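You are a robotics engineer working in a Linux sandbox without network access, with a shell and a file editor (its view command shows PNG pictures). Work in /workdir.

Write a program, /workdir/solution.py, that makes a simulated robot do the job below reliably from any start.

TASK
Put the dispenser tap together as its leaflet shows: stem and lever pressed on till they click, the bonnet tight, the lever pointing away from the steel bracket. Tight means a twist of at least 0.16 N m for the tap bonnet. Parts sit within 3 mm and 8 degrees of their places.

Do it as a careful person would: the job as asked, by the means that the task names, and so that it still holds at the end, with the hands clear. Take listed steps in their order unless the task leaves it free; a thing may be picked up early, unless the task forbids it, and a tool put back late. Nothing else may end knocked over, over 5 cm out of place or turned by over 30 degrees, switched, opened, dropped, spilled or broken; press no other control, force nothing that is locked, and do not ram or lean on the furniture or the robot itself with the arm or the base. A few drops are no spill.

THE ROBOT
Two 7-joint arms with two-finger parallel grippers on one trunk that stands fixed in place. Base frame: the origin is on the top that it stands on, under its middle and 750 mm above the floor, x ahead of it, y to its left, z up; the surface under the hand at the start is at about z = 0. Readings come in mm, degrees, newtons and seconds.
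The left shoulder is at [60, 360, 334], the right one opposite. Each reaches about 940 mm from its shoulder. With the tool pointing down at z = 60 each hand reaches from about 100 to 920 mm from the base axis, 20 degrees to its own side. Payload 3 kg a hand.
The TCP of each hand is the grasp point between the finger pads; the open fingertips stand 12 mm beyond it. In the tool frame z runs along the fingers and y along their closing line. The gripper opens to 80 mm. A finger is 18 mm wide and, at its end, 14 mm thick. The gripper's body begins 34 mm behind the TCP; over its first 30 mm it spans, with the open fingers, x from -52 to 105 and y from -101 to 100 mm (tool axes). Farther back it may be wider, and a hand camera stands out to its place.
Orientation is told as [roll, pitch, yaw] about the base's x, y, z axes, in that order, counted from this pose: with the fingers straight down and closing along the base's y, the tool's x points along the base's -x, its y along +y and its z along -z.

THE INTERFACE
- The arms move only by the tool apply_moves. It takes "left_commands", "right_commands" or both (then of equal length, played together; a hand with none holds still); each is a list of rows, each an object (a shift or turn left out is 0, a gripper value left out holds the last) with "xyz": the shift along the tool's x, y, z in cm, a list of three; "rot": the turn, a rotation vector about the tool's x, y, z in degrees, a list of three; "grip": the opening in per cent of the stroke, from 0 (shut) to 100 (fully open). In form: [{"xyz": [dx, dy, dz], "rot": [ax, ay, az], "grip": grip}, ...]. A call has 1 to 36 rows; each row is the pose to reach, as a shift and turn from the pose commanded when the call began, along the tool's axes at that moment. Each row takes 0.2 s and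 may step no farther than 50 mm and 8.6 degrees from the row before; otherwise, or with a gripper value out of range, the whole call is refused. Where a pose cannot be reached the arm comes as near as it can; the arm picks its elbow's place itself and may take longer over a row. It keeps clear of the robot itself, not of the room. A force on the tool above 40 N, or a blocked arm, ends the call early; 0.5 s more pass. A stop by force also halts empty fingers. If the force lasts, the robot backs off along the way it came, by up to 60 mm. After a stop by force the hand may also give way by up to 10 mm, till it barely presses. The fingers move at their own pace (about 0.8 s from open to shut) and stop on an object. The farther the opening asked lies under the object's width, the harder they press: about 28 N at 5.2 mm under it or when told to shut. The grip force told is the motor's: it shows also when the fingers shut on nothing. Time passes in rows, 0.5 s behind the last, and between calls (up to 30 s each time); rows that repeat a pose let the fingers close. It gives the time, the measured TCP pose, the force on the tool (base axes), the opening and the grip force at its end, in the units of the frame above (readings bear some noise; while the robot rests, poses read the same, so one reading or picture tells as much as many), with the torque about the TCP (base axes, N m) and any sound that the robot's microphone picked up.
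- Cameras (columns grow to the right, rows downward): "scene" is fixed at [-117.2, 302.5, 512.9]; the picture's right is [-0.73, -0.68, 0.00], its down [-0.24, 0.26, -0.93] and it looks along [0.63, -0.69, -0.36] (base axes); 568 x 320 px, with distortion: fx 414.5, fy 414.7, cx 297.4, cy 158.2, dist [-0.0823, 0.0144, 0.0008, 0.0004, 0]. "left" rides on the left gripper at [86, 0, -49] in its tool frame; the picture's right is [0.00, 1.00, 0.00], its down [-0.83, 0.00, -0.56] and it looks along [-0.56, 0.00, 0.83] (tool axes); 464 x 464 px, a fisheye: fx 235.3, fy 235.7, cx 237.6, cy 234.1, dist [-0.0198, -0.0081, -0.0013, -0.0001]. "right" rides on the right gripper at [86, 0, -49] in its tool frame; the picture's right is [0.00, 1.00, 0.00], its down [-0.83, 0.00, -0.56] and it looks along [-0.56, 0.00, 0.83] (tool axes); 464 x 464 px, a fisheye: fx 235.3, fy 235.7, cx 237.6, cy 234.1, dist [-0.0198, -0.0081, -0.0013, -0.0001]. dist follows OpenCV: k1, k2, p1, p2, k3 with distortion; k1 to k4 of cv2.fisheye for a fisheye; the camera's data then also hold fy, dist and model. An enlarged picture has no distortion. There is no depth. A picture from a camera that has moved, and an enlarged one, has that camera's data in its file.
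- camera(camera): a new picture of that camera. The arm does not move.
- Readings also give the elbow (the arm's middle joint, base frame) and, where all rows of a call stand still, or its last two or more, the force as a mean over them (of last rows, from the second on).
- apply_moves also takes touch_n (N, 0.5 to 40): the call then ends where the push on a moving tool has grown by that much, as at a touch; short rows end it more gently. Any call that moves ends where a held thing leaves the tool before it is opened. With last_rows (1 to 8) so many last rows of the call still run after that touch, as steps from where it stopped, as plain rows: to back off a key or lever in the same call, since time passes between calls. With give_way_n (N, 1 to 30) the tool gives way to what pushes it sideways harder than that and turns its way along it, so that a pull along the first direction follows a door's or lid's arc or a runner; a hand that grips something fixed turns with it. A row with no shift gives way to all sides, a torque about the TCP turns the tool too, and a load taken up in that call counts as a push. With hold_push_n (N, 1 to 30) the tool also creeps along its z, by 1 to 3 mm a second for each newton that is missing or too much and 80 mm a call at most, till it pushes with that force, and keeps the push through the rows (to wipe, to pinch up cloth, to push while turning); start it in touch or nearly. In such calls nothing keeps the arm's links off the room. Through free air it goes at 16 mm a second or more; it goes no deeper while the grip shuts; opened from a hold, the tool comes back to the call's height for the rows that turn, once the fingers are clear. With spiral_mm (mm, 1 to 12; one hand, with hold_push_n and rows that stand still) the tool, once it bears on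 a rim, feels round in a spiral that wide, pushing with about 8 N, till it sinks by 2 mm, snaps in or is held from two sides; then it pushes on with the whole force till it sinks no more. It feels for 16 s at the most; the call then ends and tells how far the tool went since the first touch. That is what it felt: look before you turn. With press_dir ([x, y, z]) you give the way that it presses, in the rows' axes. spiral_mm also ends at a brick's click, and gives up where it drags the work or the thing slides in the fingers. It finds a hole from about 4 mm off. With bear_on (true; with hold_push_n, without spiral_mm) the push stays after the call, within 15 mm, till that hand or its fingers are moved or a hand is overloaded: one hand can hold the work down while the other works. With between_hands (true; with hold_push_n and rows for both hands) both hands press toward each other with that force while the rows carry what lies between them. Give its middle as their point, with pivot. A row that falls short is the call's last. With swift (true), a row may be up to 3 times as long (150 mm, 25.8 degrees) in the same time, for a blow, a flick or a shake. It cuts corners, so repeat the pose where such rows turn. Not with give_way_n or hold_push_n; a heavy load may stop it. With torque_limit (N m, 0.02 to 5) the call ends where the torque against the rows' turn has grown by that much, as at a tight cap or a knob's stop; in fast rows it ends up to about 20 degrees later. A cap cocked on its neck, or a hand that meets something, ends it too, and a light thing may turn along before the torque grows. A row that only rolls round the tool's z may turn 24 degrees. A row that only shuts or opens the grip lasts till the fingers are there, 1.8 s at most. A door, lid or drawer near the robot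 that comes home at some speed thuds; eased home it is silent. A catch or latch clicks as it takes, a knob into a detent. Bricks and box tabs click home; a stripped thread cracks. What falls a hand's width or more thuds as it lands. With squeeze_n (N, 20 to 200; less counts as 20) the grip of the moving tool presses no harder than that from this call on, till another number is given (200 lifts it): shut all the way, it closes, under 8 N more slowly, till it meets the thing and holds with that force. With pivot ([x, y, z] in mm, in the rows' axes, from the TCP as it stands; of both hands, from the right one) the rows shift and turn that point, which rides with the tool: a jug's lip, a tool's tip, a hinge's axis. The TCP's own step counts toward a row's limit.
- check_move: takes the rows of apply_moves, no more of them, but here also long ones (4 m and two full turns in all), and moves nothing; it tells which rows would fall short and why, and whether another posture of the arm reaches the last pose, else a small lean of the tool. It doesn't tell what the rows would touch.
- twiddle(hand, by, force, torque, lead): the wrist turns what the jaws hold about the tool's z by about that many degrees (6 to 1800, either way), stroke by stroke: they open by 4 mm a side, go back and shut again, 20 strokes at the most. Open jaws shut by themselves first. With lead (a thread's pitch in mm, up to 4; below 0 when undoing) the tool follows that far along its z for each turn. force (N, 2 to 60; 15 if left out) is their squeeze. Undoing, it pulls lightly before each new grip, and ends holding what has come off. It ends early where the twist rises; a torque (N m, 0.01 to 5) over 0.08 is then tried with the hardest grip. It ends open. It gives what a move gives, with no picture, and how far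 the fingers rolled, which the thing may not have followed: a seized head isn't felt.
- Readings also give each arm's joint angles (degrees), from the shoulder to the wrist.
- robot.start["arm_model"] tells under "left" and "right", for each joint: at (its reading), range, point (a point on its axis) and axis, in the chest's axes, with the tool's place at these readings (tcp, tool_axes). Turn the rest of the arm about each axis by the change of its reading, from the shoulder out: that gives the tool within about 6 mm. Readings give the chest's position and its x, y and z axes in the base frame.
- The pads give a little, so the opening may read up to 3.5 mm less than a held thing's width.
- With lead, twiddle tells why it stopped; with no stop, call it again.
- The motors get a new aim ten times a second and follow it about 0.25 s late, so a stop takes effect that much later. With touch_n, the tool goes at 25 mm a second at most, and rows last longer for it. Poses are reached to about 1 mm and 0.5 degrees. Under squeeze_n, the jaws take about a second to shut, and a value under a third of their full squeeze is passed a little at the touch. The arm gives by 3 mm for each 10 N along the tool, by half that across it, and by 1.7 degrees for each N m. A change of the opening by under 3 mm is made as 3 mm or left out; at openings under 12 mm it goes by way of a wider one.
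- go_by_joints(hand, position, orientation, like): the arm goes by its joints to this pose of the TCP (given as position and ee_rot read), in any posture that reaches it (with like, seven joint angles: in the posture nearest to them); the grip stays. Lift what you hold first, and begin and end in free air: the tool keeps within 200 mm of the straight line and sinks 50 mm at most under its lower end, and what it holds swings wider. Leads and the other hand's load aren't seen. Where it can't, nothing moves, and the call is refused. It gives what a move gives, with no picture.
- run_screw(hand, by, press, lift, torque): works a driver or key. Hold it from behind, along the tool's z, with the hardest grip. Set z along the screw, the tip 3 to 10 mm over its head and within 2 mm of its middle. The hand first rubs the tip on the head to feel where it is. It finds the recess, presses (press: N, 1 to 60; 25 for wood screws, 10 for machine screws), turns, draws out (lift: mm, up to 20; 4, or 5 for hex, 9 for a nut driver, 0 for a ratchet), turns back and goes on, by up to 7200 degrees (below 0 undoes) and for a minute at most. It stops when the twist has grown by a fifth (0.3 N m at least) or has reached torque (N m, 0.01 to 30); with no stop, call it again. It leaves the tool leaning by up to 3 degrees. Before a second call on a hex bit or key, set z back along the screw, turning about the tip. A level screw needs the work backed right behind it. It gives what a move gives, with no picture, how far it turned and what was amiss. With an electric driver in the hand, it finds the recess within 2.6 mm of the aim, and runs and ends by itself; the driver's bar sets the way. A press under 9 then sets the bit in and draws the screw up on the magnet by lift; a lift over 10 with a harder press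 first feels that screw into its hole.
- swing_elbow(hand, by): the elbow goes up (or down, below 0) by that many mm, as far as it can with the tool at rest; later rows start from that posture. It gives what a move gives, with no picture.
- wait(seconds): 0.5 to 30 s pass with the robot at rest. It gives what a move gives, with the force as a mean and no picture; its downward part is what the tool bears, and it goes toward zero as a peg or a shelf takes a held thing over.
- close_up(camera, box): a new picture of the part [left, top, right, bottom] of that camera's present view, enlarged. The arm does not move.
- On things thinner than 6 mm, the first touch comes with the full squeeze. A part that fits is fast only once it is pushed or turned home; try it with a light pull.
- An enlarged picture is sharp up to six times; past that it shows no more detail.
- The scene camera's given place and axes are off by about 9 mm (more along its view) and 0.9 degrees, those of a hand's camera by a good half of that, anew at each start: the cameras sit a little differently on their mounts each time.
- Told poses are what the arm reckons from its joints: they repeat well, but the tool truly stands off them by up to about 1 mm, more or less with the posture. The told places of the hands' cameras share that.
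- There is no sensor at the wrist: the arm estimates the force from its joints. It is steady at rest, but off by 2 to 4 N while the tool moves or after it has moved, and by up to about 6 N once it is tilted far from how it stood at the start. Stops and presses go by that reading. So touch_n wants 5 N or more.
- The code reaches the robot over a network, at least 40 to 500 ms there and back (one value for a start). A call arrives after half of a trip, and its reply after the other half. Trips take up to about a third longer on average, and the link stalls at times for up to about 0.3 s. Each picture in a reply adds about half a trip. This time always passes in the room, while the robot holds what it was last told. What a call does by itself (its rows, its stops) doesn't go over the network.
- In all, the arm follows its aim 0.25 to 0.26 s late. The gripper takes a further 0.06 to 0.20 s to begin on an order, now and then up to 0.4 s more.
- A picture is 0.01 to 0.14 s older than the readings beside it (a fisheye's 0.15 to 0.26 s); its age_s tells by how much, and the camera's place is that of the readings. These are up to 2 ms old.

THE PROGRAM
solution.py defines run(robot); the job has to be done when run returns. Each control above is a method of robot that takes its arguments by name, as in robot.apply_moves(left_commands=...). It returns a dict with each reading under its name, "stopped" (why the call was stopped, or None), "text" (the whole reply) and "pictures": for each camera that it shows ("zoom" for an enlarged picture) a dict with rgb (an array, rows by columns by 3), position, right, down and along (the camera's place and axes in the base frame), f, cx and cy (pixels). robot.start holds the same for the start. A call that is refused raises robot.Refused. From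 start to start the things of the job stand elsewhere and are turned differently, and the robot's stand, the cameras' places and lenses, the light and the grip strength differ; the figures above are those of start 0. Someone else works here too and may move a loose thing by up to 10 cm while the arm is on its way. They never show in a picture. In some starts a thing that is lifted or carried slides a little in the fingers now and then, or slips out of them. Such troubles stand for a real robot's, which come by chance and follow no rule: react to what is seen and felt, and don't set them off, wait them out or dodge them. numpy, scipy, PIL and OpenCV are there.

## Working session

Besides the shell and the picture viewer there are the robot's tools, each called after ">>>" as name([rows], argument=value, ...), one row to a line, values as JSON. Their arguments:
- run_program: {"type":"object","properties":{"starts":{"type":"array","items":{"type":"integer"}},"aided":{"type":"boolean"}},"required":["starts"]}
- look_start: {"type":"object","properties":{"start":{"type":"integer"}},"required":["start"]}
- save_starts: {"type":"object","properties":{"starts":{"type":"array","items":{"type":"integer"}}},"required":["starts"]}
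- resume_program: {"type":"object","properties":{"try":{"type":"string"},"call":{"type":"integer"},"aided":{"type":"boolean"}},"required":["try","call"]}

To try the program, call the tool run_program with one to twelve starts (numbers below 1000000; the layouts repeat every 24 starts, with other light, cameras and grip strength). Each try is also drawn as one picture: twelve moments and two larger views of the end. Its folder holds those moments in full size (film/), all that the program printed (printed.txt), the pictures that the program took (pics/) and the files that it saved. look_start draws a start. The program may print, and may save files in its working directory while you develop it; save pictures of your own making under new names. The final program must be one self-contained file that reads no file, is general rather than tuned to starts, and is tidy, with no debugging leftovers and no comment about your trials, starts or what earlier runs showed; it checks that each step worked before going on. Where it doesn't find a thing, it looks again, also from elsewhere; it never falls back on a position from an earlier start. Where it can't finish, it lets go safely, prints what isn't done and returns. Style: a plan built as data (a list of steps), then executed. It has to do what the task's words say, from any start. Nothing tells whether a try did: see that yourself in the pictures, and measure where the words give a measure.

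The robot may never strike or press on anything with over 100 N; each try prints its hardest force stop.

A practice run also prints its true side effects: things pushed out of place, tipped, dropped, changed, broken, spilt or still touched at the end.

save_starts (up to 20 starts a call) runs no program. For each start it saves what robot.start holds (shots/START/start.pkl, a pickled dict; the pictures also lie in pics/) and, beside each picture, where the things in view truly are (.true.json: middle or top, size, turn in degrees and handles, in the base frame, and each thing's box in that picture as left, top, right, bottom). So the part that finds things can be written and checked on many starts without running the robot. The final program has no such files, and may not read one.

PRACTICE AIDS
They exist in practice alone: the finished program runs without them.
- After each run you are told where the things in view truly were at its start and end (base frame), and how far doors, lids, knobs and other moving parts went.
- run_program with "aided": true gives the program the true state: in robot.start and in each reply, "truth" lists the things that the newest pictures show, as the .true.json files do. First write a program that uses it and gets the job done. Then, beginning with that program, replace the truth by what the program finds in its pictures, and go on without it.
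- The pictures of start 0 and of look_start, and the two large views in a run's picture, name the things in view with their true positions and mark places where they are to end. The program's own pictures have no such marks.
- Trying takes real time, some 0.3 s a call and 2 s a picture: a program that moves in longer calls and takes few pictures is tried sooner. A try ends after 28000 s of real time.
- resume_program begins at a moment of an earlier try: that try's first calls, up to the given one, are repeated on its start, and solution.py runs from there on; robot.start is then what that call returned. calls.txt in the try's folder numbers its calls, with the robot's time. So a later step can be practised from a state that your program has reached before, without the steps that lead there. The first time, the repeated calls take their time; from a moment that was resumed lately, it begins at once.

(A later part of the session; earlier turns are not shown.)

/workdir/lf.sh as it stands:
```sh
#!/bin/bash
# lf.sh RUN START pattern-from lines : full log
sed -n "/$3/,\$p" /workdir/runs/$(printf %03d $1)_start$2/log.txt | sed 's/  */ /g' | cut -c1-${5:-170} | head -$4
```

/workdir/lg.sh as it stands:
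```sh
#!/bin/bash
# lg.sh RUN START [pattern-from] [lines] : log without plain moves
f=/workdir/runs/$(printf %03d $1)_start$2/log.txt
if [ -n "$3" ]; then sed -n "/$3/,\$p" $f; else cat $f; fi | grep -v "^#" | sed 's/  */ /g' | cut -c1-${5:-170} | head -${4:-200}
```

```bash
cd /workdir && cat dev.py t7.py t5.py; ./lg.sh 28 61 "STEP put the bonnet" 30 190
```

```text
import sys,glob,pickle,json
for _f in sorted(glob.glob('/workdir/src/[a-z]_*.py')): exec(compile(open(_f).read(),_f,'exec'))
from PIL import Image
from geo import sheet, truth
np.set_printoptions(suppress=True,linewidth=170,precision=2)
def camT(p): return pose(p['position'],Rotation.from_matrix(np.stack([p['right'],p['down'],p['along']],1)).as_matrix())
def draw(view,edges,frame,col=(0,255,0),im=None,s=1):
    if im is None:
        im=view.rgb.astype(np.float32); im=(255*np.clip(im/np.percentile(im,99.5),0,1)**0.7).astype(np.uint8)
        im=cv2.resize(im,None,fx=s,fy=s,interpolation=cv2.INTER_CUBIC)
    P=edges.seen(view,frame)[0]
    for u in view.project(carry(frame,P)):
        u=(u+0.5)*s-0.5
        cv2.circle(im,(int(round(u[0]*16)),int(round(u[1]*16))),10,col,-1,cv2.LINE_AA,4)
    return im
NOM=pose([86,0,-49],Rotation.from_matrix([[0,-0.82645,-0.563],[1,0,0],[0,-0.563,0.82645]]).as_matrix())
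def loadrun(r):
    o=pickle.load(open(r+'/out.pkl','rb')); x=np.load(r+'/calib.npy')
    dl=np.mean([p['position']-p['tcp'][0]-p['tcp'][1]@[86,0,-49] for p in o],0)
    V={}
    for p in o:
        v=View(p,shifted(camT(p),-dl)@pose(x[3:6],turn(x[:3]))); v.pic=p
        V[p['tag']+('F' if 'model' in p else '')]=v
    return V
def loadsurvey(r,mount=None):
    o,tr=pickle.load(open(r+'/out.pkl','rb')); V={}
    for p in o: V.setdefault(p['tag'],[]).append(View(p,p['tool'],p['op'],MOUNT if mount is None else mount))
    return V
_LF=[(637,-391,-89),(607,-359,-80),(568,-400,-83),(624,-409,-86),(599,-202,-88),(607,-305,-90),(617,-472,-98),(608,-225,-100),(645,-400,-89),(635,-456,-92),(581,-241,-82),(623,-368,-85),(636,-307,-91),(596,-290,-94),(610,-320,-90),(629,-257,-88),(616,-295,-87),(621,-243,-89),(601,-229,-88),(567,-390,-91),(604,-220,-100),(594,-285,-84),(577,-336,-86),(542,-268,-86)]
TN={'seal cup':'seal cup','stem':'valve stem','spring':'tap spring','bonnet':'tap bonnet','lever':'blue tap lever'}
def tr(i):
    i%=24; T=truth(i); o={k:np.array(T[v]['centre']) for k,v in TN.items()}
    b={6:(387,-628,-82),11:(248,-503,-65)}.get(i) or (*T['tap parts board']['centre'][:2],T['tap parts board']['yaw'])
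    m=T['mill parts board']['centre'] if 'mill parts board' in T else np.array(T['mill spindle']['centre'])+(-55,80,0); o['tap']=np.array([m[0]-9.4,m[1]-300,0]); o['wall']=m[1]-635; o['board']=np.array(b); o['leaflet']=np.array(_LF[i])
    return o
SUR=sorted(glob.glob('/workdir/runs/01[23]_start*'),key=lambda r:int(r.split('start')[1]))
def stations(i,mount=None):
    V=loadsurvey(SUR[i],pickle.load(open('/workdir/v/mounts.pkl','rb'))[i] if mount is None else mount)
    return [Station(V[f'wide{k}'][0],V[f'tile{k}']) for k in range(3)],V
def crop(v,model,f,p,h=45,s=3):
    u=v.project(p); im=draw(v,model,f,s=s); u=(u*s).astype(int); im=np.pad(im,((400,400),(400,400),(0,0)))
    return im[u[1]+400-s*h:u[1]+400+s*h,u[0]+400-s*h:u[0]+400+s*h]
def loadworld(i):
    W=pickle.load(open(f'/workdir/v/world{i}.pkl','rb')); w=World(); w.tap,w.board=W[:2]; w.fixed=[Solid(c,margin={3:1.5,4:3}.get(m,m) if W[2][2][1]==4 else m) for c,m in W[2] if len(c)!=len(TAP_BULK)]
    w.fixed.append(Solid([box((w.fixed[2].high[0],1400),(-1400,900),(0,1500))]))
    w.places={p:W[3][p.name] for p in PARTS if p.name in W[3]}; return w
def pitch_of(g): return round(float(np.degrees(np.arctan2(g.tool[2,0],-g.tool[2,2]))))
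def topdraw(w,tools=(),s=0.8,title=''):
    im=np.full((int(480*s),int(480*s),3),235,np.uint8); ty=w.tap[1,3]
    px=lambda P: np.c_[(ty+120-P[:,1])*s,(580-P[:,0])*s].astype(np.int32)
    def poly(c,col,fill=True):
        h=cv2.convexHull(px(c)); cv2.fillConvexPoly(im,h,col,cv2.LINE_AA) if fill else cv2.polylines(im,[h],True,col,1,cv2.LINE_AA)
    for so in w.fixed[1:]+[Solid(TAP_BULK,w.tap)]:
        for c in so.shape.clouds: g=int(200-min(c[:,2].max(),100)); poly(c,(g,g,g))
    for p,col in zip(PARTS,((230,90,20),(0,0,0),(0,160,0),(255,255,120),(30,80,230))):
        if p in w.places:
            for c in p.bulk: poly(carry(w.places[p],c),col)
    for T,op in tools:
        for c in PALM: poly(carry(T,c),(255,0,0),False)
        for sd in (1,-1): poly(carry(T,(FINGER[0]+Y*op/2)*(1,sd,1)),(255,0,255),False)
    cv2.putText(im,str(title),(3,16),0,0.6,(200,0,0),2); return im
def loadmoment(run,start,n):
    r='/workdir/runs/%03d_start%d'%(run,start); o=pickle.load(open(r+'/o%03d.pkl'%n,'rb')); N={p.name:p for p in PARTS}
    import os
    st=[f for f in sorted(glob.glob(r+'/state*.pkl'),key=lambda f:int(f.split('state')[-1][:-4])) if os.path.getmtime(f)<=os.path.getmtime(r+'/o%03d.pkl'%n)]
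    d=pickle.load(open((st or sorted(glob.glob(r+'/state*.pkl'),key=lambda f:int(f.split('state')[-1][:-4])))[-1],'rb'))
    w=World(); w.tap,w.board=o['tap'],o['board']; w.fixed=[Solid(c,margin=m) for c,m in o.get('fixed',d['fixed'])]
    w.places={N[k]:f for k,f in o['places'].items()}; S=o.get('seated',d['seated']); w.seated={N[k]:(S[k] if isinstance(S,dict) else N[k].seat) for k in S}
    v=View(o['pic'],o['tool'],o['op'],inverse(o['tool'])@o['camera'])
    return w,v,o
from dev import *
import time
ims=[]
def zoomdraw(w,p,T,op,title):
    f=w.places[p]; c=carry(f,p.middle); out=[]
    for ax,(u,v) in enumerate(((-Y,-X),(-Y,-Z),(X,-Z))):
        s=2.2; im=np.full((500 if ax==0 else 250,500,3),240,np.uint8); o=np.array([250,250 if ax==0 else 215])
        px=lambda P:(np.c_[(P-c)@u,(P-c)@v]*s+o).astype(np.int32)
        def poly(cl,col,fill=True):
            h=cv2.convexHull(px(cl)); cv2.fillConvexPoly(im,h,col,cv2.LINE_AA) if fill else cv2.polylines(im,[h],True,col,1,cv2.LINE_AA)
        for so in w.solids(p)[(ax==0):]:
            for cl in so.shape.clouds:
                if ax and so.shape.distance(c[None])[0]>90: continue
                g=int(200-min(cl[:,2].max(),100)); poly(cl,(g,g,g),ax==0)
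        for cl in p.bulk: poly(carry(f,cl),(230,160,0))
        for cl in PALM: poly(carry(T,cl),(255,0,0),False)
        for sd in (1,-1):
            for F in FINGER: poly(carry(T,(F+Y*op/2)*(1,sd,1)),(200,0,255),False)
        out.append(im)
    im=np.vstack(out); cv2.putText(im,title,(3,16),0,0.6,(0,0,200),2); return im
if __name__=='__main__':
  for a in sys.argv[1:]:
    i,k=map(int,a.split(':')); w=loadworld(i); p=PARTS[k]
    for q in PARTS[:k]: w.places.pop(q); w.seated[q]=q.seat
    P=Planner(w,p,np.array([0,-20,0,140,0,40,0.]),[]); c,r=P.grab(w.places[p])
    ims.append(zoomdraw(w,p,r[2].goal,r[2].opening,a+' %.0f'%c))
  sheet(ims,'v/m1.png',len(ims),gain=False,scale=0.8)
from dev import *
import time
for a in sys.argv[1:]:
    i=int(a.split(':')[0]); only=[int(k) for k in a.split(':')[1:]]
    w=loadworld(i); near=np.array([0,-20,0,140,0,40,0.]); o=[]
    for n,p in enumerate(PARTS):
        t=time.time(); s=''
        for k in range(4 if not only or n in only else 0):
            P=Planner(w,p,near,[]); c,r=P.best_pick(w.places[p])
            if r is None: s+='NONE'; break
            same,g,re=r; near=re.joints; s+='%.0f%s p%d l%d w%d/%d '%(c,'R'*g.rough,pitch_of(g),angle(re.goal[:3,2],-Z),g.width,re.opening)
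            a=P.fitting(g); b=P.setting_down(g) if a[0]>FAIR+REGRIP else NOTHING
            if min(a[0],b[0])==np.inf: b=P.putting_back(g,re.goal[2,:3])
            if min(a[0],b[0])==np.inf: s+='STUCK'; break
            nxt=a[1] if a[0]<=b[0] else b[1]
            try: route(P.solids+[CLUTTER],re.joints,nxt.joints,g.width,carry(inverse(g.tool),p.skin),np.random.default_rng(0))
            except Failed: s+='ROUTE '
            near=nxt.joints
            if a[0]<=b[0]: break
            w.places[p]=settled(p,b[1].goal@inverse(g.tool)); s+='> '
        if s: o.append('%s %s%ds'%(p.name[:3],s,time.time()-t))
        w.places.pop(p); w.seated[p]=p.seat
    print(i,' | '.join(o),flush=True)
STEP put the bonnet on the body call 217 cpu 63
PICK bonnet cost 50 point [-5. 0.2 20.2] w 30.262948908897222 rough pitch -20 lean 27 goal [ 431.4 -495.4 26.5] open 42.9 q [ 55. 28. -56. 151. 142. 13. -62.] 11s
 o21 look bonnet mid [ 439.3 -495.5 10.5] tilt 0.0 az -76 yaw -14.4 sup 0.97 TRUE [439.0, -496.0, 10.0] tilt 0
 o22 look bonnet mid [ 439.1 -495.6 10.4] tilt 0.1 az -87 yaw -3.5 sup 0.93 TRUE [439.0, -496.0, 10.0] tilt 0
While trying to put the bonnet on the body: the bonnet is not in the fingers
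SURVEY tap [ 338.1 -215.2 0.2] board [ 348.7 -395.6 -0.5] 
 lever mid [ 258.4 -411.6 5.9] tilt 22.0 az 154 yaw 154.2 TRUE [258.0, -411.0, 6.0] tilt 22 
 bonnet mid [ 446.5 -502.4 10.4] tilt 0.0 az -35 yaw 2.2 TRUE [446.0, -501.0, 10.0] tilt 0
PICK bonnet cost 61 point [-6.9 4.5 22. ] w 27.212836029906 rough pitch 46 lean 47 goal [ 442.8 -489.6 28.3] open 56.2 q [ 60. 29. -60. 154. -146. 23. 34.] 13s
 o23 look bonnet mid [ 446. -500.7 10.5] tilt 0.1 az -149 yaw 1.6 sup 0.99 TRUE [446.0, -501.0, 10.0] tilt 0
 o24 look bonnet mid [ 445.9 -501.2 10.5] tilt 0.2 az -125 yaw 17.9 sup 1.00 TRUE [446.0, -501.0, 10.0] tilt 0
While trying to put the bonnet on the body: the bonnet is not in the fingers
SURVEY tap [ 338.1 -215.2 0.2] board [ 348.3 -395.5 -0.8] 
 lever mid [ 257.9 -411.5 5.9] tilt 22.0 az 154 yaw 154.0 TRUE [258.0, -411.0, 6.0] tilt 22 
 bonnet mid [ 459. -507.9 10.4] tilt 0.0 az 67 yaw -1.7 TRUE [459.0, -507.0, 10.0] tilt 0
PICK NONE bonnet mid [ 459. -507.9 10.4] tilt 0.0 az 67 yaw -1.7
While trying to put the bonnet on the body: the hand has no room round the bonnet
SURVEY tap [ 338.1 -215.2 0.2] board [ 348.4 -395.6 -0.8] 
 lever mid [ 258. -411.6 5.9] tilt 22.0 az 154 yaw 154.1 TRUE [258.0, -411.0, 6.0] tilt 22 
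 bonnet mid [ 459. -507.8 10.4] tilt 0.0 az 47 yaw -1.3 TRUE [459.0, -507.0, 10.0] tilt 0
PICK bonnet cost 76 point [-11.7 -0.4 22.9] w 18.92077599285736 rough pitch -27 lean 37 goal [ 448.5 -504. 31. ] open 42.3 q [ 77. 54. -66. 156. 149. 30. -39.] 11s
 o25 look bonnet mid [ 459.1 -506.7 10.4] tilt 0.0 az -120 yaw -1.7 sup 0.90 TRUE [459.0, -507.0, 10.0] tilt 0
 o26 look bonnet mid [ 459.3 -506.8 10.4] tilt 0.1 az -95 yaw 15.8 sup 0.86 TRUE [459.0, -507.0, 10.0] tilt 0
While trying to put the bonnet on the body: the bonnet is not in the fingers
SURVEY tap [ 338.1 -215.2 0.2] board [ 348.6 -395.7 -0.1] 
 lever mid [ 258.2 -411.7 5.9] tilt 22.0 az 154 yaw 153.9 TRUE [258.0, -411.0, 6.0] tilt 22 
 bonnet mid [ 465.8 -510.1 10.6] tilt 0.0 az 134 yaw -0.6 TRUE [466.0, -509.0, 10.0] tilt 0
PICK NONE bonnet mid [ 465.8 -510.1 10.6] tilt 0.0 az 134 yaw -0.6
While trying to put the bonnet on the body: the hand has no room round the bonnet
SURVEY tap [ 338.1 -215.2 0.2] board [ 348.5 -395.4 -0.5] 
```

```bash
cd /workdir && grep -n "STOP\|While\|STEP\|REFUSED" runs/028_start71/log.txt | sed 's/  */ /g' | cut -c1-230 | head -50; sed -n 1,140p src/i_survey.py
```

```text
1:STEP move the left hand out of the way call 0 cpu 1
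5:STEP find the tap and its parts call 3 cpu 1
17:STEP put the seal cup into the body call 34 cpu 11
22:#38 t50 go [ 379.6 -304.3 34.8] [60,29,-46,144,32,55,47] F [-5.2 0.8 3.2] 0.13 op 65.4 0 dev 8 STOP stopped : the force on the tool passed its limit at 40 N (the readings 
23:While trying to put the seal cup into the body: the arm was stopped on its way
26:#40 t62 go [ 374.9 -264.8 43.9] [63,25,-44,145,32,54,49] F [-0.7 -6.2 -2.2] -0.14 op 40.2 0 dev 20 STOP stopped : the force on the tool passed its limit at 40 N (the readings 
27:While trying to put the seal cup into the body: the arm was stopped on its way
31:#43 t77 go [ 370.2 -292.7 33. ] [59,23,-43,150,36,44,47] F [-1.3 -1.9 2.2] -0.08 op 79.2 0 dev 27 STOP stopped : the force on the tool passed its limit at 40 N (the readings 
32:While trying to put the seal cup into the body: the arm was stopped on its way
60:#69 t140 ap 4 tou=7 [ 385. -507.9 32. ] [51,37,-45,157,61,4,57] F [ 0.2 -1.1 2.4] 0.32 op 63.3 0 STOP stopped in row 4 : the force on the tool changed by as much as was ask 
62:#71 t143 ap 3 tou=7 [ 384.8 -508.3 31.8] [51,37,-45,157,60,4,57] F [-0.9 -1. 4.1] 0.31 op 63.3 0 STOP stopped in row 2 : the force on the tool changed by as much as was ask 
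63:#72 t144 ap 3 tou=7 [ 385. -507.8 31.9] [51,37,-45,157,61,4,57] F [ 1.1 -0.6 3.7] 0.12 op 63.3 0 STOP stopped in row 2 : the force on the tool changed by as much as was ask 
64:While trying to put the seal cup into the body: a finger met something beside the seal cup
95:#117 t197 ap 3 tou=7 [ 401.3 -510.7 27.9] [46,35,-50,151,-76,25,-14] F [-0.6 0.9 -0.1] 0.17 op 24.6 0 STOP stopped in row 3 : the force on the tool changed by as much as was ask 
96:#118 t198 ap 2 tou=7 [ 401. -511. 27.9] [46,35,-51,151,-76,25,-14] F [0. 0. 1.4] -0.03 op 24.6 0 STOP stopped in row 2 : the force on the tool changed by as much as was ask 
97:#119 t200 ap 2 [ 401. -510.8 28. ] [46,35,-51,151,-76,25,-14] F [-0.3 -0.6 0.4] -0.02 op 12.6 28 STOP stopped in row 2 : the held thing left the tool; the commanded pose is 
134:STEP put the stem into the seal cup call 150 cpu 75
153:REFUSED go_by_joints it found no way there; nothing moved [ 1.2 -10.1 26.5 152.1 118.2 18.9 30.2]
205:STEP press the stem till it clicks call 211 cpu 78
206:STEP put the spring over the stem call 211 cpu 78
224:REFUSED go_by_joints it found no way there; nothing moved [-52.2 5.2 78.1 153. 116.1 -13.2 34. ]
265:STEP put the bonnet on the body call 262 cpu 82
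284:REFUSED go_by_joints it found no way there; nothing moved [ -12.3 -12.4 56. 162.7 -18.7 -20. -111.1]
287:REFUSED go_by_joints it found no way there; nothing moved [ -4.7 2.6 15.8 164.7 -51.5 -7.2 -140.7]
290:REFUSED go_by_joints it found no way there; nothing moved [ 13.3 2.6 13.4 160. -91.8 -5.8 -166.1]
293:REFUSED go_by_joints it found no way there; nothing moved [ 37.2 2.6 5.2 155.3 -131.6 -4.9 -192.1]
362:STEP screw the bonnet tight call 345 cpu 100
385:#368 t562 ap 10 tor=0.2 [ 337.3 -214.6 81.4] [59,21,-39,142,-148,-25,-55] F [-0.1 -0.4 1.3] 0.12 op 34.8 32 STOP stopped in row 3 : the torque grew by the amount asked; the commanded 
395:#377 t573 ap 6 tor=0.2 [ 337.5 -215.4 80.9] [73,27,-57,145,-130,-29,-4] F [-0.7 -0.7 2.2] 0.27 op 34.8 32 STOP stopped in row 6 : the torque grew by the amount asked; the commanded 
408:#389 t590 ap 10 tor=0.2 [ 337.2 -215.1 80.7] [70,25,-53,144,-135,-28,-24] F [-1. -2.6 2. ] -0.06 op 34.5 33 STOP stopped in row 8 : the torque grew by the amount asked; the commanded 
422:#402 t607 ap 10 tor=0.2 [ 336.8 -215.1 80.6] [55,20,-35,141,-151,-24,-67] F [-0.2 -0.5 2.2] 0.03 op 35.1 33 STOP stopped in row 2 : the torque grew by the amount asked; the commanded 
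432:#411 t618 ap 7 tor=0.2 [ 336.9 -215.1 80.4] [65,23,-47,143,-140,-26,-34] F [ 1. -0.7 1.8] 0.0 op 35.1 33 STOP stopped in row 4 : the torque grew by the amount asked; the commanded 
446:#424 t638 ap 10 tor=0.2 [ 337.1 -214.9 79.5] [75,28,-59,145,-128,-30,3] F [-1. -0.7 1.3] 0.14 op 34.8 33 STOP stopped in row 10 : the torque grew by the amount asked; the commanded 
463:#440 t661 ap 10 tor=0.2 [ 337. -214.7 79.2] [57,21,-37,142,-149,-25,-60] F [-2.7 -0.6 0.6] 0.12 op 34.8 32 STOP stopped in row 3 : the torque grew by the amount asked; the commanded 
481:#457 t687 ap 10 tor=0.2 [ 337.2 -214.9 78.6] [59,22,-40,142,-146,-25,-47] F [-1.4 -2.1 2.4] 0.06 op 34.5 33 STOP stopped in row 5 : the torque grew by the amount asked; the commanded 
498:STEP put the lever on the stem, pointing away from the bracket call 471 cpu 100
521:REFUSED go_by_joints it found no way there; nothing moved [-43.6 2.3 53.9 155.8 105.3 8.8 -99.6]
563:STEP press the lever till it clicks call 526 cpu 106
564:STEP take the hand away call 526 cpu 106


# ---------------------------------------------------------------- surveying the table

# Where the camera stands, what it looks at, and how it is turned.
STATIONS = ((((290, -240, 400), (330, -340, 0), 25), ((270, -350, 400), (330, -440, 0), -20),
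             ((450, -380, 400), (340, -400, 0), 0)),
            (((370, -170, 400), (330, -240, 0), 10), ((240, -300, 410), (340, -330, 0), 0),
             ((380, -375, 400), (330, -460, 0), -8)))
TILES, TILE_HALF = list(itertools.product((-0.62, 0, 0.62), (-0.35, 0.27))), 0.36
# Maps of the table have one cell to the millimetre, rows along x and columns along y.
MAP_CORNER, MAP_SIZE = np.array([60, -820]), (600, 860)


def map_points(height, step=1):
    x, y = np.meshgrid(*[c + np.arange(0, n, step) for c, n in zip(MAP_CORNER, MAP_SIZE)], indexing="ij")
    return np.dstack([x, y, np.full(x.shape, height)]).astype(float)


def enlarged(coarse):
    """A map of every fifth cell, drawn out to all cells."""
    cells = (map_points(0)[..., 1::-1] - MAP_CORNER[::-1]) / 5
    return sample(coarse.astype(np.float32), cells)


def cell_of(points):
    return np.round(np.asarray(points)[..., :2] - MAP_CORNER).astype(int)


class Station:
    """The pictures from one standpoint, and the map of the table that they give.

    colours are logarithms, zero for the table's middle tone.
    """

    def __init__(self, wide, tiles):
        self.wide, self.tiles = wide, tiles
        points = map_points(0, 5)
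        pixels = wide.project(points)
        coarse = sample(wide.rgb, pixels) + 1.0
        total, weight = sample(wide.rgb, enlarged(pixels)).astype(np.float32) / 10, np.full(MAP_SIZE, 0.1, np.float32)
        for tile in tiles:
            pixels, inside = tile.project(points), tile.frames(points)
            if inside.sum() > 100:
                gain = np.median(coarse[inside] / (sample(tile.rgb, pixels)[inside] + 1.0), axis=0)
                pixels = enlarged(np.clip(pixels, -500, 1000))
                share = np.clip(np.minimum(pixels, len(tile.rgb) - 1 - pixels).min(2), 0, 40)
                total += sample(tile.rgb, pixels) * (share[..., None] * gain).astype(np.float32)
                weight += share
        shown = wide.shows(points.reshape(-1, 3)).reshape(points.shape[:2])
        self.shown = enlarged(ndimage.binary_erosion(shown, iterations=3, border_value=1)) > 0.99
        sharp = np.log(total / weight[..., None] + 8)
        self.colours = cv2.GaussianBlur(sharp, (0, 0), 1)
        self.texture = np.clip(abs((sharp - self.colours).mean(2)) / 0.06 - 0.3, 0, 1)
        self.colours -= np.median(self.colours[self.shown & (weight > 1)], axis=0)
        slope = np.linalg.norm([cv2.Sobel(self.colours, cv2.CV_32F, *d) / 8 for d in ((1, 0), (0, 1))], axis=(0, 3))
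        self.edges = np.clip(slope / 0.04 - 0.5, 0, 1)
        self.open = self.shown.copy()

    def shadow(self, points, height=0.0):
        """Where the points show on the map of the level at that height."""
        eye = self.wide.eye
        return eye + (points - eye) * (eye[2] - height) / np.maximum(eye[2] - points[:, 2:], 30)

    def cover(self, clouds, frame, border):
        """The cells of the map that convex solids hide."""
        mask = np.zeros(MAP_SIZE, np.uint8)
        for cloud in clouds:
            cells = cell_of(self.shadow(carry(frame, cloud)))[:, ::-1]
            cv2.fillConvexPoly(mask, cv2.convexHull(cells.astype(np.int32)), 1)
        return cv2.dilate(mask, cv2.getStructuringElement(cv2.MORPH_ELLIPSE, (2 * border + 1,) * 2)) > 0

    def block(self, clouds, frame, border):
        self.open &= ~self.cover(clouds, frame, border)

    def mute(self, model, frame):
        """Weakens a known thing's edges in the map."""
        mask = np.zeros(MAP_SIZE, np.uint8)
        for row, column in cell_of(self.shadow(carry(frame, model.seen(self.wide, frame)[0]))):
            cv2.circle(mask, (int(column), int(row)), 3, 1, -1)
        self.texture[mask > 0] *= 0.5

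    def cue(self, part):
        """Where the map has the look of the part."""
        red, green, blue = np.moveaxis(self.colours, 2, 0)
        if part is CUP:
            return red - green > 0.4
        if part is LEVER:
            return blue - red > 0.6
        if part is STEM:
            around = cv2.morphologyEx(green, cv2.MORPH_CLOSE, np.ones((25, 25), np.uint8))
            return np.clip((around - green) / 0.4 - 0.5, 0, 1) * (abs(red - blue) < 0.3) * cv2.blur(self.edges, (9, 9))
        if part is BONNET:
            around = cv2.morphologyEx(blue, cv2.MORPH_OPEN, np.ones((51, 51), np.uint8))
            return np.clip((blue - around) / 0.3 - 0.5, 0, 1) * (abs(red - blue) < 0.3) * (cv2.blur(self.edges, (15, 15)) > 0.1)
        return self.texture

    def tiles_of(self, points):
        return [tile for tile in self.tiles if tile.frames(points).any()]

    def best_tile(self, point):
        return min(self.tiles, key=lambda tile: abs(tile.project(point) - len(tile.rgb) / 2).max())


def blend(maps, masks):
    """The mean of one map from each station, over those that see a cell; what only one sees counts half."""
    return (np.array(maps) * masks).sum(0) / np.maximum(np.sum(masks, axis=0), 2)


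def best_line(evidence, slopes, length):
    """The best stretch of that length nearly along the map's rows: mean evidence, middle cell, slope."""
    rows, columns = evidence.shape
    best = []
    for slope in slopes:
        shear = np.array([[1, 0, 0], [slope, 1, -slope * columns / 2]])
        sheared = cv2.warpAffine(evidence.astype(np.float32), shear, (columns, rows),
                                 flags=cv2.INTER_LINEAR | cv2.WARP_INVERSE_MAP)
        means = cv2.blur(sheared, (length, 1), borderType=cv2.BORDER_CONSTANT)
        row, column = np.unravel_index(means.argmax(), means.shape)
        best.append((means.max(), np.array([row + slope * (column - columns / 2), column]), slope))
    return max(best, key=lambda line: line[0])


def find_wall(stations):
    """The pose of the wall on the right: origin on its foot, y into the room."""
    def dark_line(station):
        grey = cv2.GaussianBlur(station.colours.mean(2), (0, 0), sigmaX=1, sigmaY=4)
        return np.clip((np.roll(grey, 6, 1) + np.roll(grey, -6, 1) - 2 * grey) / 0.12, 0, 1)

    evidence = blend([dark_line(s) for s in stations], [s.shown for s in stations])[:, :int(SHOULDER[1] - 100 - MAP_CORNER[1])]
    strength, cell, slope = best_line(evidence.T, np.arange(-0.2, 0.2, 0.005), 400)
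    if strength < 0.35:
        raise Failed("the wall's foot is not to be seen")
    return pose([*(cell[::-1] + MAP_CORNER), 0], turn(Z * np.degrees(np.arctan(slope))))


def find_leaflet(stations):
    """The pose of the leaflet that stands behind the work."""
    def brightening(station):
        grey = cv2.GaussianBlur(station.colours[..., 0], (0, 0), sigmaX=4, sigmaY=1)
```

```bash
cd /workdir && ./lf.sh 28 71 "STEP find" 66 200; sed -n 140,397p src/i_survey.py
```

```text
STEP find the tap and its parts call 3 cpu 1
#4 t8 ap 2 [ 271.4 -402.3 335.2] F [-0.4 -0.4 0.2] -0.02 op 30.0 0 
#6 t10 ap 2 [ 271.4 -402.3 335.2] F [-0.2 -0.5 0.4] -0.02 op 79.8 0 
#8 t12 go [ 338. -242.9 313.8] [11,-19,17,140,-6,95,7] F [-1.2 -1.6 1. ] 0.12 op 79.8 0 dev 1 
#17 t17 go [ 323.2 -382.3 322.7] [-11,-36,7,151,1,88,15] F [-0.7 -1.1 0.7] 0.11 op 79.8 0 dev 0 
#26 t23 go [ 468.4 -384.9 302.2] [30,12,-34,111,0,108,-5] F [-4.5 -2.4 -0.2] 0.03 op 79.8 0 dev 0 
SURVEY tap [ 338.4 -213.9 -1.5] board [ 349. -394.4 -2.2] 
 lever mid [ 240.4 -413.8 5.8] tilt 22.0 az 174 yaw 174.4 TRUE [239.0, -414.0, 6.0] tilt 22 
 seal cup mid [ 402.4 -510.2 9.9] tilt 0.0 az 111 yaw 2.1 TRUE [401.0, -511.0, 10.0] tilt 0 
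 stem mid [ 241.1 -302.1 6.1] tilt 98.4 az -2 yaw 178.0 TRUE [241.0, -302.0, 6.0] tilt 98 
 bonnet mid [ 259. -465.5 10.3] tilt 0.0 az 79 yaw 0.1 TRUE [258.0, -466.0, 10.0] tilt 0 
 spring mid [ 403. -359.2 19.7] tilt 0.0 az -36 yaw 2.1 TRUE [402.0, -360.0, 20.0] tilt 0
STEP put the seal cup into the body call 34 cpu 11
PICK seal cup cost 46 point [ 1. 3.4 20.7] w 19.897181276400293 rough pitch -16 lean 16 goal [ 386.4 -499.9 26.5] open 65.5 q [ 65. 30. -64. 161. 55. 14. 56.] 25s
#35 t45 ap 2 [ 468.4 -385. 302.4] F [-2.5 -2.6 -0.3] -0.15 op 65.7 0 
#36 t47 go [ 487.4 -347.6 232. ] [26,5,-38,130,34,80,27] F [-1.7 -3.4 2.1] -0.23 op 65.7 0 dev 2 
#37 t49 go [ 399.8 -259.8 71.4] [56,25,-40,136,24,66,38] F [-1.2 -2. 2.4] -0.13 op 65.7 0 dev 2 
#38 t50 go [ 379.6 -304.3 34.8] [60,29,-46,144,32,55,47] F [-5.2 0.8 3.2] 0.13 op 65.4 0 dev 8 STOP stopped : the force on the tool passed its limit at 40 N (the readings 
While trying to put the seal cup into the body: the arm was stopped on its way
PICK seal cup cost 47 point [ 0.2 1.6 19.9] w 20.315680376139355 rough pitch -20 lean 22 goal [ 397.3 -504.4 25.5] open 40.7 q [ 57. 26. -56. 164. 41. -1. 73.] 20s
#39 t61 ap 2 [ 379.5 -304.3 33.9] F [-2. -1.3 2.2] 0.03 op 40.2 0 
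#40 t62 go [ 374.9 -264.8 43.9] [63,25,-44,145,32,54,49] F [-0.7 -6.2 -2.2] -0.14 op 40.2 0 dev 20 STOP stopped : the force on the tool passed its limit at 40 N (the readings 
While trying to put the seal cup into the body: the arm was stopped on its way
PICK seal cup cost 48 point [-1.3 6.3 17.7] w 19.762313931694177 rough pitch -25 lean 25 goal [ 375.8 -507.1 23.1] open 79.6 q [ 29. 21. -21. 165. 63. -20. 23.] 30s
#41 t75 ap 2 [ 374.9 -264.8 43.9] F [-2.1 -2.6 -1. ] -0.13 op 79.2 0 
#42 t76 go [ 368.6 -288.3 34.2] [60,24,-43,149,35,46,49] F [-0.1 16.4 18.9] 0.83 op 79.2 0 dev 2 
#43 t77 go [ 370.2 -292.7 33. ] [59,23,-43,150,36,44,47] F [-1.3 -1.9 2.2] -0.08 op 79.2 0 dev 27 STOP stopped : the force on the tool passed its limit at 40 N (the readings 
While trying to put the seal cup into the body: the arm was stopped on its way
PICK seal cup cost 50 point [-0.7 3.1 23.9] w 19.30588610763775 rough pitch 51 lean 51 goal [ 377.9 -510.4 29.2] open 76.5 q [ 78. 54. -71. 156. -114. 1. 20.] 32s
#44 t88 ap 2 [ 370.3 -292.4 33.1] F [-1.7 -2. 1.2] -0.02 op 76.2 0 
#45 t89 go [ 367.9 -318.1 33.4] [59,23,-44,152,27,42,46] F [ 0.1 12.6 14.1] 0.52 op 76.5 1 dev 2 
#46 t91 go [ 405.8 -401.4 50.1] [67,27,-57,155,-8,27,41] F [-1.2 0.6 0.2] 0.27 op 76.2 0 dev 0 
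#47 t93 go [ 429.5 -420.6 69.6] [75,32,-70,159,-43,12,36] F [-1.3 1. 0.3] 0.06 op 76.2 0 dev 1 
#48 t94 go [ 403. -410.3 78.3] [83,36,-82,162,-78,-2,31] F [2. 0.6 1.8] 0.01 op 76.2 0 dev 1 
#49 t96 go [ 366.4 -478.2 58. ] [78,52,-71,157,-111,3,16] F [0.9 3.2 0. ] -0.02 op 76.2 0 dev 4 
#50 t97 ap 2 [ 366.3 -478. 58. ] F [0.9 3. 0.2] 0.0 op 76.2 0 
 o0 look seal cup mid [ 400.2 -513.9 9.9] tilt 0.0 az 141 yaw 9.9 sup 0.98 TRUE [401.0, -514.0, 10.0] tilt 0
PICK seal cup cost 53 point [-0.2 -0. 21.3] w 19.93864089687237 rough pitch -22 lean 23 goal [ 384.6 -506.5 26.4] open 62.8 q [ 68. 35. -63. 162. 54. 11. 62.] 28s
#52 t108 ap 2 [ 366.3 -478.1 58. ] F [0.9 2.9 0.3] -0.01 op 63.3 0 
#53 t115 go [ 381.1 -496. 78. ] [74,39,-76,160,-89,13,19] F [ 0.1 0.4 -0.1] 0.17 op 63.3 0 dev 2 
#54 t116 go [ 412.3 -459.5 96.6] [79,28,-82,160,-77,13,23] F [-0.4 0.1 -0.9] 0.21 op 63.3 0 dev 1 
#55 t118 go [ 354.2 -481.3 113.5] [79,21,-72,160,-51,49,26] F [ 0.3 0.8 -1. ] 0.11 op 63.3 0 dev 1 
#56 t120 go [ 230.9 -433.9 155.5] [79,15,-61,160,-24,83,28] F [-0.5 -0.6 -1.4] 0.2 op 63.3 0 dev 2 
#57 t122 go [ 227.4 -219.5 111.8] [69,-2,-39,161,13,63,51] F [-1.8 -2.9 -0.4] -0.17 op 63.3 0 dev 4 
#58 t124 go [277.5 -64.8 203.6] [49,-18,-6,162,52,44,72] F [ 0.4 -3.2 1.3] -0.1 op 63.3 0 dev 2 
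#59 t125 go [316.6 -29.6 321.5] [37,-35,19,163,90,23,95] F [ 1. -0.4 2.2] -0.04 op 63.3 0 dev 0 
#60 t128 go [ 398.3 -158. 204.8] [58,-19,-23,164,86,9,82] F [ 0.1 -0.8 3.6] 0.1 op 63.3 0 dev 2 
#61 t130 go [ 413.3 -362.1 120.3] [77,-3,-61,164,83,-5,70] F [-1.2 2. 1. ] 0.19 op 63.3 0 dev 4 
#62 t132 go [ 366.4 -486.2 71.2] [72,36,-57,164,72,5,60] F [0.2 1.3 1.7] 0.22 op 63.3 0 dev 1 
#63 t133 go [ 381.3 -505.4 71.6] [68,35,-63,162,54,12,62] F [-0.2 1.1 -0.5] 0.17 op 63.3 0 dev 0 
#64 t134 ap 2 [ 381.3 -505.4 71.5] F [ 0.1 0.1 -1. ] 0.16 op 63.3 0 
 o1 look seal cup mid [ 401.5 -515.5 10. ] tilt 0.0 az 136 yaw 7.3 sup 0.97 TRUE [401.0, -514.0, 10.0] tilt 0
#66 t136 ap 4 [ 384.6 -507.8 48.5] F [-2.2 1.6 1.8] 0.43 op 63.3 0 
 o2 look seal cup mid [ 401.2 -515.6 10. ] tilt 0.0 az 110 yaw -13.5 sup 0.97 TRUE [401.0, -514.0, 10.0] tilt 0
#68 t139 ap 5 tou=7 [ 384.8 -508.1 37.3] F [-0.2 0.5 2.2] 0.31 op 63.3 0 
#69 t140 ap 4 tou=7 [ 385. -507.9 32. ] [51,37,-45,157,61,4,57] F [ 0.2 -1.1 2.4] 0.32 op 63.3 0 STOP stopped in row 4 : the force on the tool changed by as much as was ask 
#70 t141 ap 2 tou=7 [ 385. -507.9 31.8] F [0.3 0.5 5.8] 0.32 op 63.3 0 
#71 t143 ap 3 tou=7 [ 384.8 -508.3 31.8] [51,37,-45,157,60,4,57] F [-0.9 -1. 4.1] 0.31 op 63.3 0 STOP stopped in row 2 : the force on the tool changed by as much as was ask 
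#72 t144 ap 3 tou=7 [ 385. -507.8 31.9] [51,37,-45,157,61,4,57] F [ 1.1 -0.6 3.7] 0.12 op 63.3 0 STOP stopped in row 2 : the force on the tool changed by as much as was ask 
While trying to put the seal cup into the body: a finger met something beside the seal cup
#73 t146 ap 8 [ 382.1 -506.6 71.4] F [-0.5 -0.9 0.4] 0.03 op 63.3 0 
#74 t148 ap 2 [ 382.2 -506.6 71.4] F [-0.3 -0.9 0.1] 0.03 op 80.1 0 
#75 t152 go [ 322.4 -485.4 67.9] [74,34,-74,162,37,35,62] F [-1.1 -2.1 0.2] 0.03 op 80.1 0 dev 0 
#76 t154 go [ 241. -473.6 103.2] [80,34,-86,163,21,60,60] F [-0.5 -1.8 1.3] 0.0 op 80.1 0 dev 1 
#77 t155 go [ 170.6 -450.2 164.8] [77,16,-80,162,-10,87,64] F [-3.4 -0.6 -2.1] -0.07 op 80.1 0 dev 1 
#78 t157 go [ 198.2 -376.4 182.8] [75,8,-42,160,-20,96,55] F [-3.1 -0.1 0. ] 0.26 op 80.1 0 dev 2 
        grey = cv2.GaussianBlur(station.colours[..., 0], (0, 0), sigmaX=4, sigmaY=1)
        return np.clip((np.roll(grey, -2, 0) - np.maximum(np.roll(grey, 2, 0), np.roll(grey, 5, 0))) / 0.12, 0, 1)

    evidence = blend([brightening(s) for s in stations], [s.shown for s in stations])
    evidence[:300] = 0
    strength, cell, slope = best_line(evidence, np.arange(-0.5, 0.5, 0.008), 420)
    if strength < 0.25:
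        raise Failed("the leaflet's foot is not to be seen")
    frame = pose([*(cell + MAP_CORNER), 0], turn(-Z * np.degrees(np.arctan(slope))))
    views = [s.wide for s in stations]
    frame, = search(LEAFLET, views, [frame], np.outer(np.arange(-40, 41, 2), frame[:3, 1]), 2.5, 1)
    return fit(LEAFLET, views, frame, springs(2, 10, 0.1, 0.1, 0.1, 0.5), [6, 4, 3])[0]


def last(result):
    return result[-1]


def peaks(cue, count, apart, least):
    """Places on the table where a map is highest."""
    cue, found = cue.copy(), []
    while len(found) < count and cue.max() > least:
        cell = np.unravel_index(cue.argmax(), cue.shape)
        found.append(np.r_[cell + MAP_CORNER, 0.0])
        cv2.circle(cue, (int(cell[1]), int(cell[0])), apart, 0, -1)
    return found


def wood_patches(stations):
    """The corners of a rectangle round each wooden thing."""
    warmth = blend([s.colours[..., :2].mean(2) - s.colours[..., 2] > 0.25 for s in stations], [s.shown for s in stations])
    wood = cv2.morphologyEx((warmth > 0.45).astype(np.uint8), cv2.MORPH_OPEN, np.ones((9, 9), np.uint8))
    outlines = cv2.findContours(wood, cv2.RETR_EXTERNAL, cv2.CHAIN_APPROX_SIMPLE)[0]
    return [np.c_[cv2.boxPoints(cv2.minAreaRect(o))[:, ::-1] + MAP_CORNER, np.zeros(4)]
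            for o in outlines if cv2.contourArea(o) > 2500]


def fit_board(stations, corners):
    """The pose of the parts board in a wooden patch, and the share of its edges that fits."""
    long = max(corners[1] - corners[0], corners[2] - corners[1], key=np.linalg.norm)
    views = [tile for s in stations for tile in s.tiles_of(np.vstack([corners, corners.mean(0)]))]
    guesses = [pose(corners.mean(0), turn(Z * (yaw_of(long) + by))) for by in (-6, 0, 6)]
    stiffness = springs(9, 9, 2, 0.5, 0.5, 5)
    frame, _ = fit(BOARD, views, search(BOARD, views, guesses, grid(24, 3), 3, 1)[0], stiffness, [6, 4, 2])
    return max((fit(BOARD, views, spun(frame, side), stiffness, [2, 1.5, 1]) for side in (0, 180)), key=last)


def find_tap(stations, patches):
    """The pose of the tap's body on its bracket, and the pictures that show it."""
    woods = [np.vstack([corners, corners + 25 * Z]) for corners in patches]
    busy = blend([s.edges for s in stations], [s.open & ~s.cover(woods, np.eye(4), 10) for s in stations])
    busy = cv2.GaussianBlur(busy, (0, 0), 18)
    for place in peaks(busy, 4, 60, 0.02):
        views = [s.best_tile(place + 30 * Z) for s in stations]
        guesses = search(TAP, views, [pose(place, turn(Z * yaw)) for yaw in range(0, 360, 10)], grid(42, 3), 3, 3)
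        frame, support = max((fit(TAP, views, g, springs(9, 9, 3, 0.3, 0.3, 9), [5, 3, 2, 1.5, 1]) for g in guesses), key=last)
        if support > 0.3:
            return frame, [tile for s in stations for tile in s.tiles_of(carry(frame, TAP.points))]
    raise Failed("the tap's body is not to be seen")


def calibrate(mount, tap, tap_views, pad_views):
    """Refines the camera's mount and the tap's pose together, from pictures of the tap and of the fingers."""
    def through(view, thing):
        return view.camera @ inverse(view.tool @ thing[0]) @ thing[1]

    sightings = [(v, TAP, lambda m, t, v=v: through(v, (m, t))) for v in tap_views]
    sightings += [(v, Pads(), lambda m, t, v=v: through(v, (m, v.tool))) for v in pad_views]
    (mount, tap), _ = adjust(sightings, [mount, tap], springs(9, 9, 9, 0.7, 0.7, 0.7, 9, 9, 0.3, 0.05, 0.05, 3),
                                   [3, 2, 1.5, 1, 1, 0.7, 0.5], [mount, pose(tap[:3, 3] * (1, 1, 0), turn(Z * yaw_of(tap[:3, 0])))])
    return mount, tap


def fit_part(part, views, guess, reach, tilt):
    """Fits a lying part, letting its slant change by about tilt degrees, and its height if there are several views."""
    stiffness = springs(9, 9, max(tilt / 3, 0.15) if len(views) > 1 else 0.1, tilt, tilt, 30)
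    return fit(part.shape, views, guess, stiffness, [reach, 2, 1.3, 1, 0.7, 0.7], part.middle)


def or_leaning(part, views, frame, support):
    """The fit of a part at rest, or, where that is poor, the fit of a leaning one if it is clearly better."""
    if support > part.sure:
        return frame, support
    leaning_frame, leaning_support = fit_part(part, views, fit_part(part, views, frame, 4, 30)[0], 2, 30)
    return max((frame, support), (leaning_frame, leaning_support - 0.08), key=last)


def locate_resting(part, views, place, levels, up):
    """The likeliest pose of a part that lies near the place with that side up, and how well it fits."""
    guesses = [frame for level in levels for frame in part.resting(up, range(0, 360, 12), (*place[:2], level))]
    guesses = search(part.shape, views, guesses, grid(15, 1.5), 1.5, 4)
    return or_leaning(part, views, *max((fit_part(part, views, g, 3, 0.2) for g in guesses), key=last))


def locate_any(part, views, place, levels):
    """The same for a part that has fallen over or leans on something."""
    heights = np.arange(0, levels[-1] - levels[0] + 8, 3.5)
    slants = [np.eye(3)] if part.round else [turn(Z * roll) for roll in range(0, 360, 20)]
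    guesses = [part.lying(turn(Z * yaw) @ turn(Y * tilt) @ slant, (*place[:2], levels[0]))
               for tilt in range(0, 181, 18) for slant in slants
               for yaw in np.linspace(0, 360, int(20 * np.sin(np.radians(tilt))) + 1, endpoint=False)]
    guesses = search(part.shape, views, guesses, grid(12.5, 2.5, heights), 2.5, 90)
    guesses = search(part.shape, views, guesses, grid(2.4, 1.2, (-2.4, -1.2, 0, 1.2, 2.4)), 1.2, 10)
    frame, support = max((fit_part(part, views, g, 5, 15) for g in guesses), key=last)
    found = [locate_resting(part, views, place, levels, up) for up in part.rests]
    return max([found[0], (frame, support - 0.08)] + [(f, s - 0.04) for f, s in found[1:]], key=last)


def fit_held(part, view, guess, grip, lifted):
    """The pose of a part between the fingers, and how well it fits.

    One picture tells little of distance. So, if it has moved at all, a lifted part is taken to have slid downward,
    and one that was just gripped along the table or upward; either may have swivelled.
    """
    closing = view.tool[:3, 1]
    point, down = carry(guess, grip.point), unit(closing * closing[2] - Z)
    sight, shape = unit(point - view.eye), part.squeezed(closing @ guess[:3, :3], view.opening)

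    def attempt(start, way):
        swivel = np.linalg.norm(difference(guess, start)[3:])
        moved = np.linalg.norm(carry(start, grip.point) - point) + swivel / 3
        outer = np.kron(np.eye(2), np.c_[np.cross(closing, way), closing, way])
        stiffness = outer @ springs(0.5 + moved / 4, 1, 3, part.sway, part.sway, part.sway) @ outer.T
        stiffness[:3, :3] += np.outer(sight, sight) / (0.35 + moved / 4) ** 2
        frame, support = fit(shape, [view], start, stiffness, [2, 1.3, 1, 0.7, 0.5, 0.5], grip.point)
        return part.unspun(frame, guess), support - 0.03 * (moved > 0.1) - moved / 100 - 0.012 * (swivel > 1) / part.sway

    ways = [down] if lifted else [down, np.cross(closing, down)]
    swivels = [turn(by * closing) for by in range(-36, 37, 3) if lifted or abs(by) < 10]
    swivels += [turn(by * Z) for by in range(-16, 17, 4) if not lifted and not part.round]
    starts = [(guess, np.cross(closing, sight))]
    for way, (frames, keep) in itertools.product(ways, (([guess], 1), ([pivoted(guess, point, axes) for axes in swivels], 4))):
        starts += [(start, way) for start in search(shape, [view], frames, np.outer(np.arange(-8, 12, 0.5), way), 0.6, keep)]
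    return max(itertools.starmap(attempt, starts), key=last)


def redness(view, points):
    """How much redder the points show than the picture as a whole."""
    colours = np.log(view.rgb.astype(np.float32) + 8)
    red = colours[..., 0] - colours[..., 1]
    return np.median(sample(red, view.project(points[view.shows(points)])[None])) - np.median(red)


def fit_in_tap(part, views, tap):
    """The pose of a part that should sit in the tap, or None if it does not show there.

    The cup's edges are dim in the bore, so it is known by its colour.
    """
    if part is CUP and redness(views[-1], carry(shifted(tap, CUP.seat * Z), lathe((6.5, 20), (8.5, 20)))) < 0.25:
        return None
    heights = np.arange(part.seat - 1, part.landing + 1.1, 0.5)
    guess, = search(part.shape, views, [spun(tap, 180)], np.outer(heights, Z), 0.7, 1)
    straight, support = fit(part.shape, views, guess, springs(0.3, 0.3, 3, 1, 1, 10), [1.5, 1, 0.7, 0.5, 0.5], part.middle)
    if support > 0.66:
        return straight
    middle = carry(guess, part.middle)
    starts = [pivoted(guess, middle, turn(by * heading(yaw))) for by in (0, 9, 18, 28) for yaw in range(0, 360, 45)]
    starts += [spun(guess, by) for by in range(10, 360, 10) if not part.round]
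    starts = search(part.shape, views, starts, grid(4.5, 1.5, np.arange(0, part.brink - part.seat, 1.5)), 1.5, 4)
    askew, askew_support = max((fit(part.shape, views, s, springs(2, 2, 5, 9, 9, 20), [2, 1.3, 1, 0.7, 0.5], part.middle)
                                for s in starts), key=last)
    if askew_support > max(0.63, support + 0.12):
        return askew
    return straight if support > (0.2 if part is CUP else 0.48) else None


class World:
    """What stands on the table: the obstacles, the poses of the loose parts and the heights of those in the tap."""

    def __init__(self):
        self.tap, self.board, self.fixed, self.places, self.seated = None, None, [], {}, {}

    def read_room(self, stations):
        """Finds the wall and the leaflet, behind which all counts as wall too; gives the wooden patches before them."""
        wall, leaflet = find_wall(stations), find_leaflet(stations)
        self.fixed = [Solid([box((-400, 1400), (-1400, 900), (-200, 0))]),
                      Solid([box((-900, 900), (-300, 0), (0, 1500))], wall, 1.5),
                      Solid([LEAFLET_BULK], leaflet, 3), Solid([TRUNK]),
                      Solid([box((carry(leaflet, LEAFLET_BULK)[:, 0].max(), 1400), (-1400, 900), (0, 1500))])]
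        for station in stations:
            station.block([LEAFLET_BULK], leaflet, 8)
            station.block([box((-900, 900), (-900, 0), [0])], wall, 5)
            station.block([lathe((90, 0), (75, 250)) + SHOULDER * (1, 1, 0), TRUNK], np.eye(4), 12)
        return wood_patches(stations)

    def read(self, stations):
        """Finds all that can have moved."""
        boards = [(None, 0.35)]
        for corners in self.read_room(stations):
            if corners[:, 1].min() < self.tap[1, 3] + 60:
                boards.append(fit_board(stations, corners))
                continue
            x, y, _ = corners.min(0)
            other_kit = [box((x, 900), (y, 900), (0, 140)), box((x - 40, 900), (y + 110, 900), (0, 280))]
            self.fixed.append(Solid(other_kit, margin=5))
            for station in stations:
                station.block(other_kit[:1], np.eye(4), 10)
        self.board = max(boards, key=last)[0]
        if self.board is not None:
            self.fixed.append(Solid([BOARD.clouds[0], *PEGS], self.board, 0.5))
        self.read_parts(stations)

    def levels(self, place):
        """The heights that a part near that place may lie on."""
        if self.board is None:
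            return [0.0]
        outside = (abs(carry(inverse(self.board), place)) - BOARD.points.max(0))[:2].max()
        return [level for level, possible in ((0.0, outside > -22), (BOARD_TOP, outside < 22)) if possible]

    def parts(self, but=None):
        frames = {**self.places, **{part: self.in_tap(height) for part, height in self.seated.items()}}
        return [(part, frame) for part, frame in frames.items() if part is not but]

    def blockers(self, but=None):
        things = [(TAP, self.tap), (BOARD, self.board)] + [(part.shape, frame) for part, frame in self.parts(but)]
        return [(shape, frame) for shape, frame in things if frame is not None]

    def solids(self, but=None):
        tap = [] if self.tap is None else [Solid(TAP_BULK, self.tap, 1.5)]
        return self.fixed + tap + [Solid(part.bulk, frame, 1) for part, frame in self.parts(but)]

    def in_tap(self, height):
        """A part's pose on the tap's axis; its x, the lever's paddle, points away from the bracket."""
        return spun(shifted(self.tap, height * Z), 180)

    def read_parts(self, stations):
        """Finds as many of the loose parts as it can, the most striking first."""
        self.places = {}
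        for station in stations:
            station.block(TAP_BULK[:4], self.tap, 3)
            station.mute(TAP, self.tap)
            for part, frame in self.parts():
                station.block(part.bulk, frame, 4)
            if self.board is not None:
                station.mute(BOARD, self.board)
        for part in (LEVER, CUP, STEM, BONNET, SPRING):
            frame = None if part in self.seated else self.find(part, stations)
            if frame is not None:
                self.places[part] = frame
                for station in stations:
                    station.block(part.bulk, frame, 4)

    def find(self, part, stations):
        cue = blend([s.cue(part) for s in stations], [s.open for s in stations])
        cue = cv2.GaussianBlur(cue, (0, 0), part.radius / 2)
        eye = np.mean([s.wide.eye for s in stations], axis=0)
        places = [place + (eye - place) * (np.mean(self.levels(place)) + 9) / eye[2]
                  for place in peaks(cue, 4, int(part.radius) + 8, max(0.6 * cue.max(), 0.05))]
        for usual, least in ((True, part.sure), (False, part.sure - 0.15)):
            for place in places:
                views = [s.best_tile(place) for s in stations]
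                for view in views:
                    view.blockers[1:] = self.blockers()
                frame, support = (locate_resting(part, views, place, self.levels(place), part.rests[0]) if usual
                                  else locate_any(part, views, place, self.levels(place)))
                if support > least:
                    return frame
        return None
```

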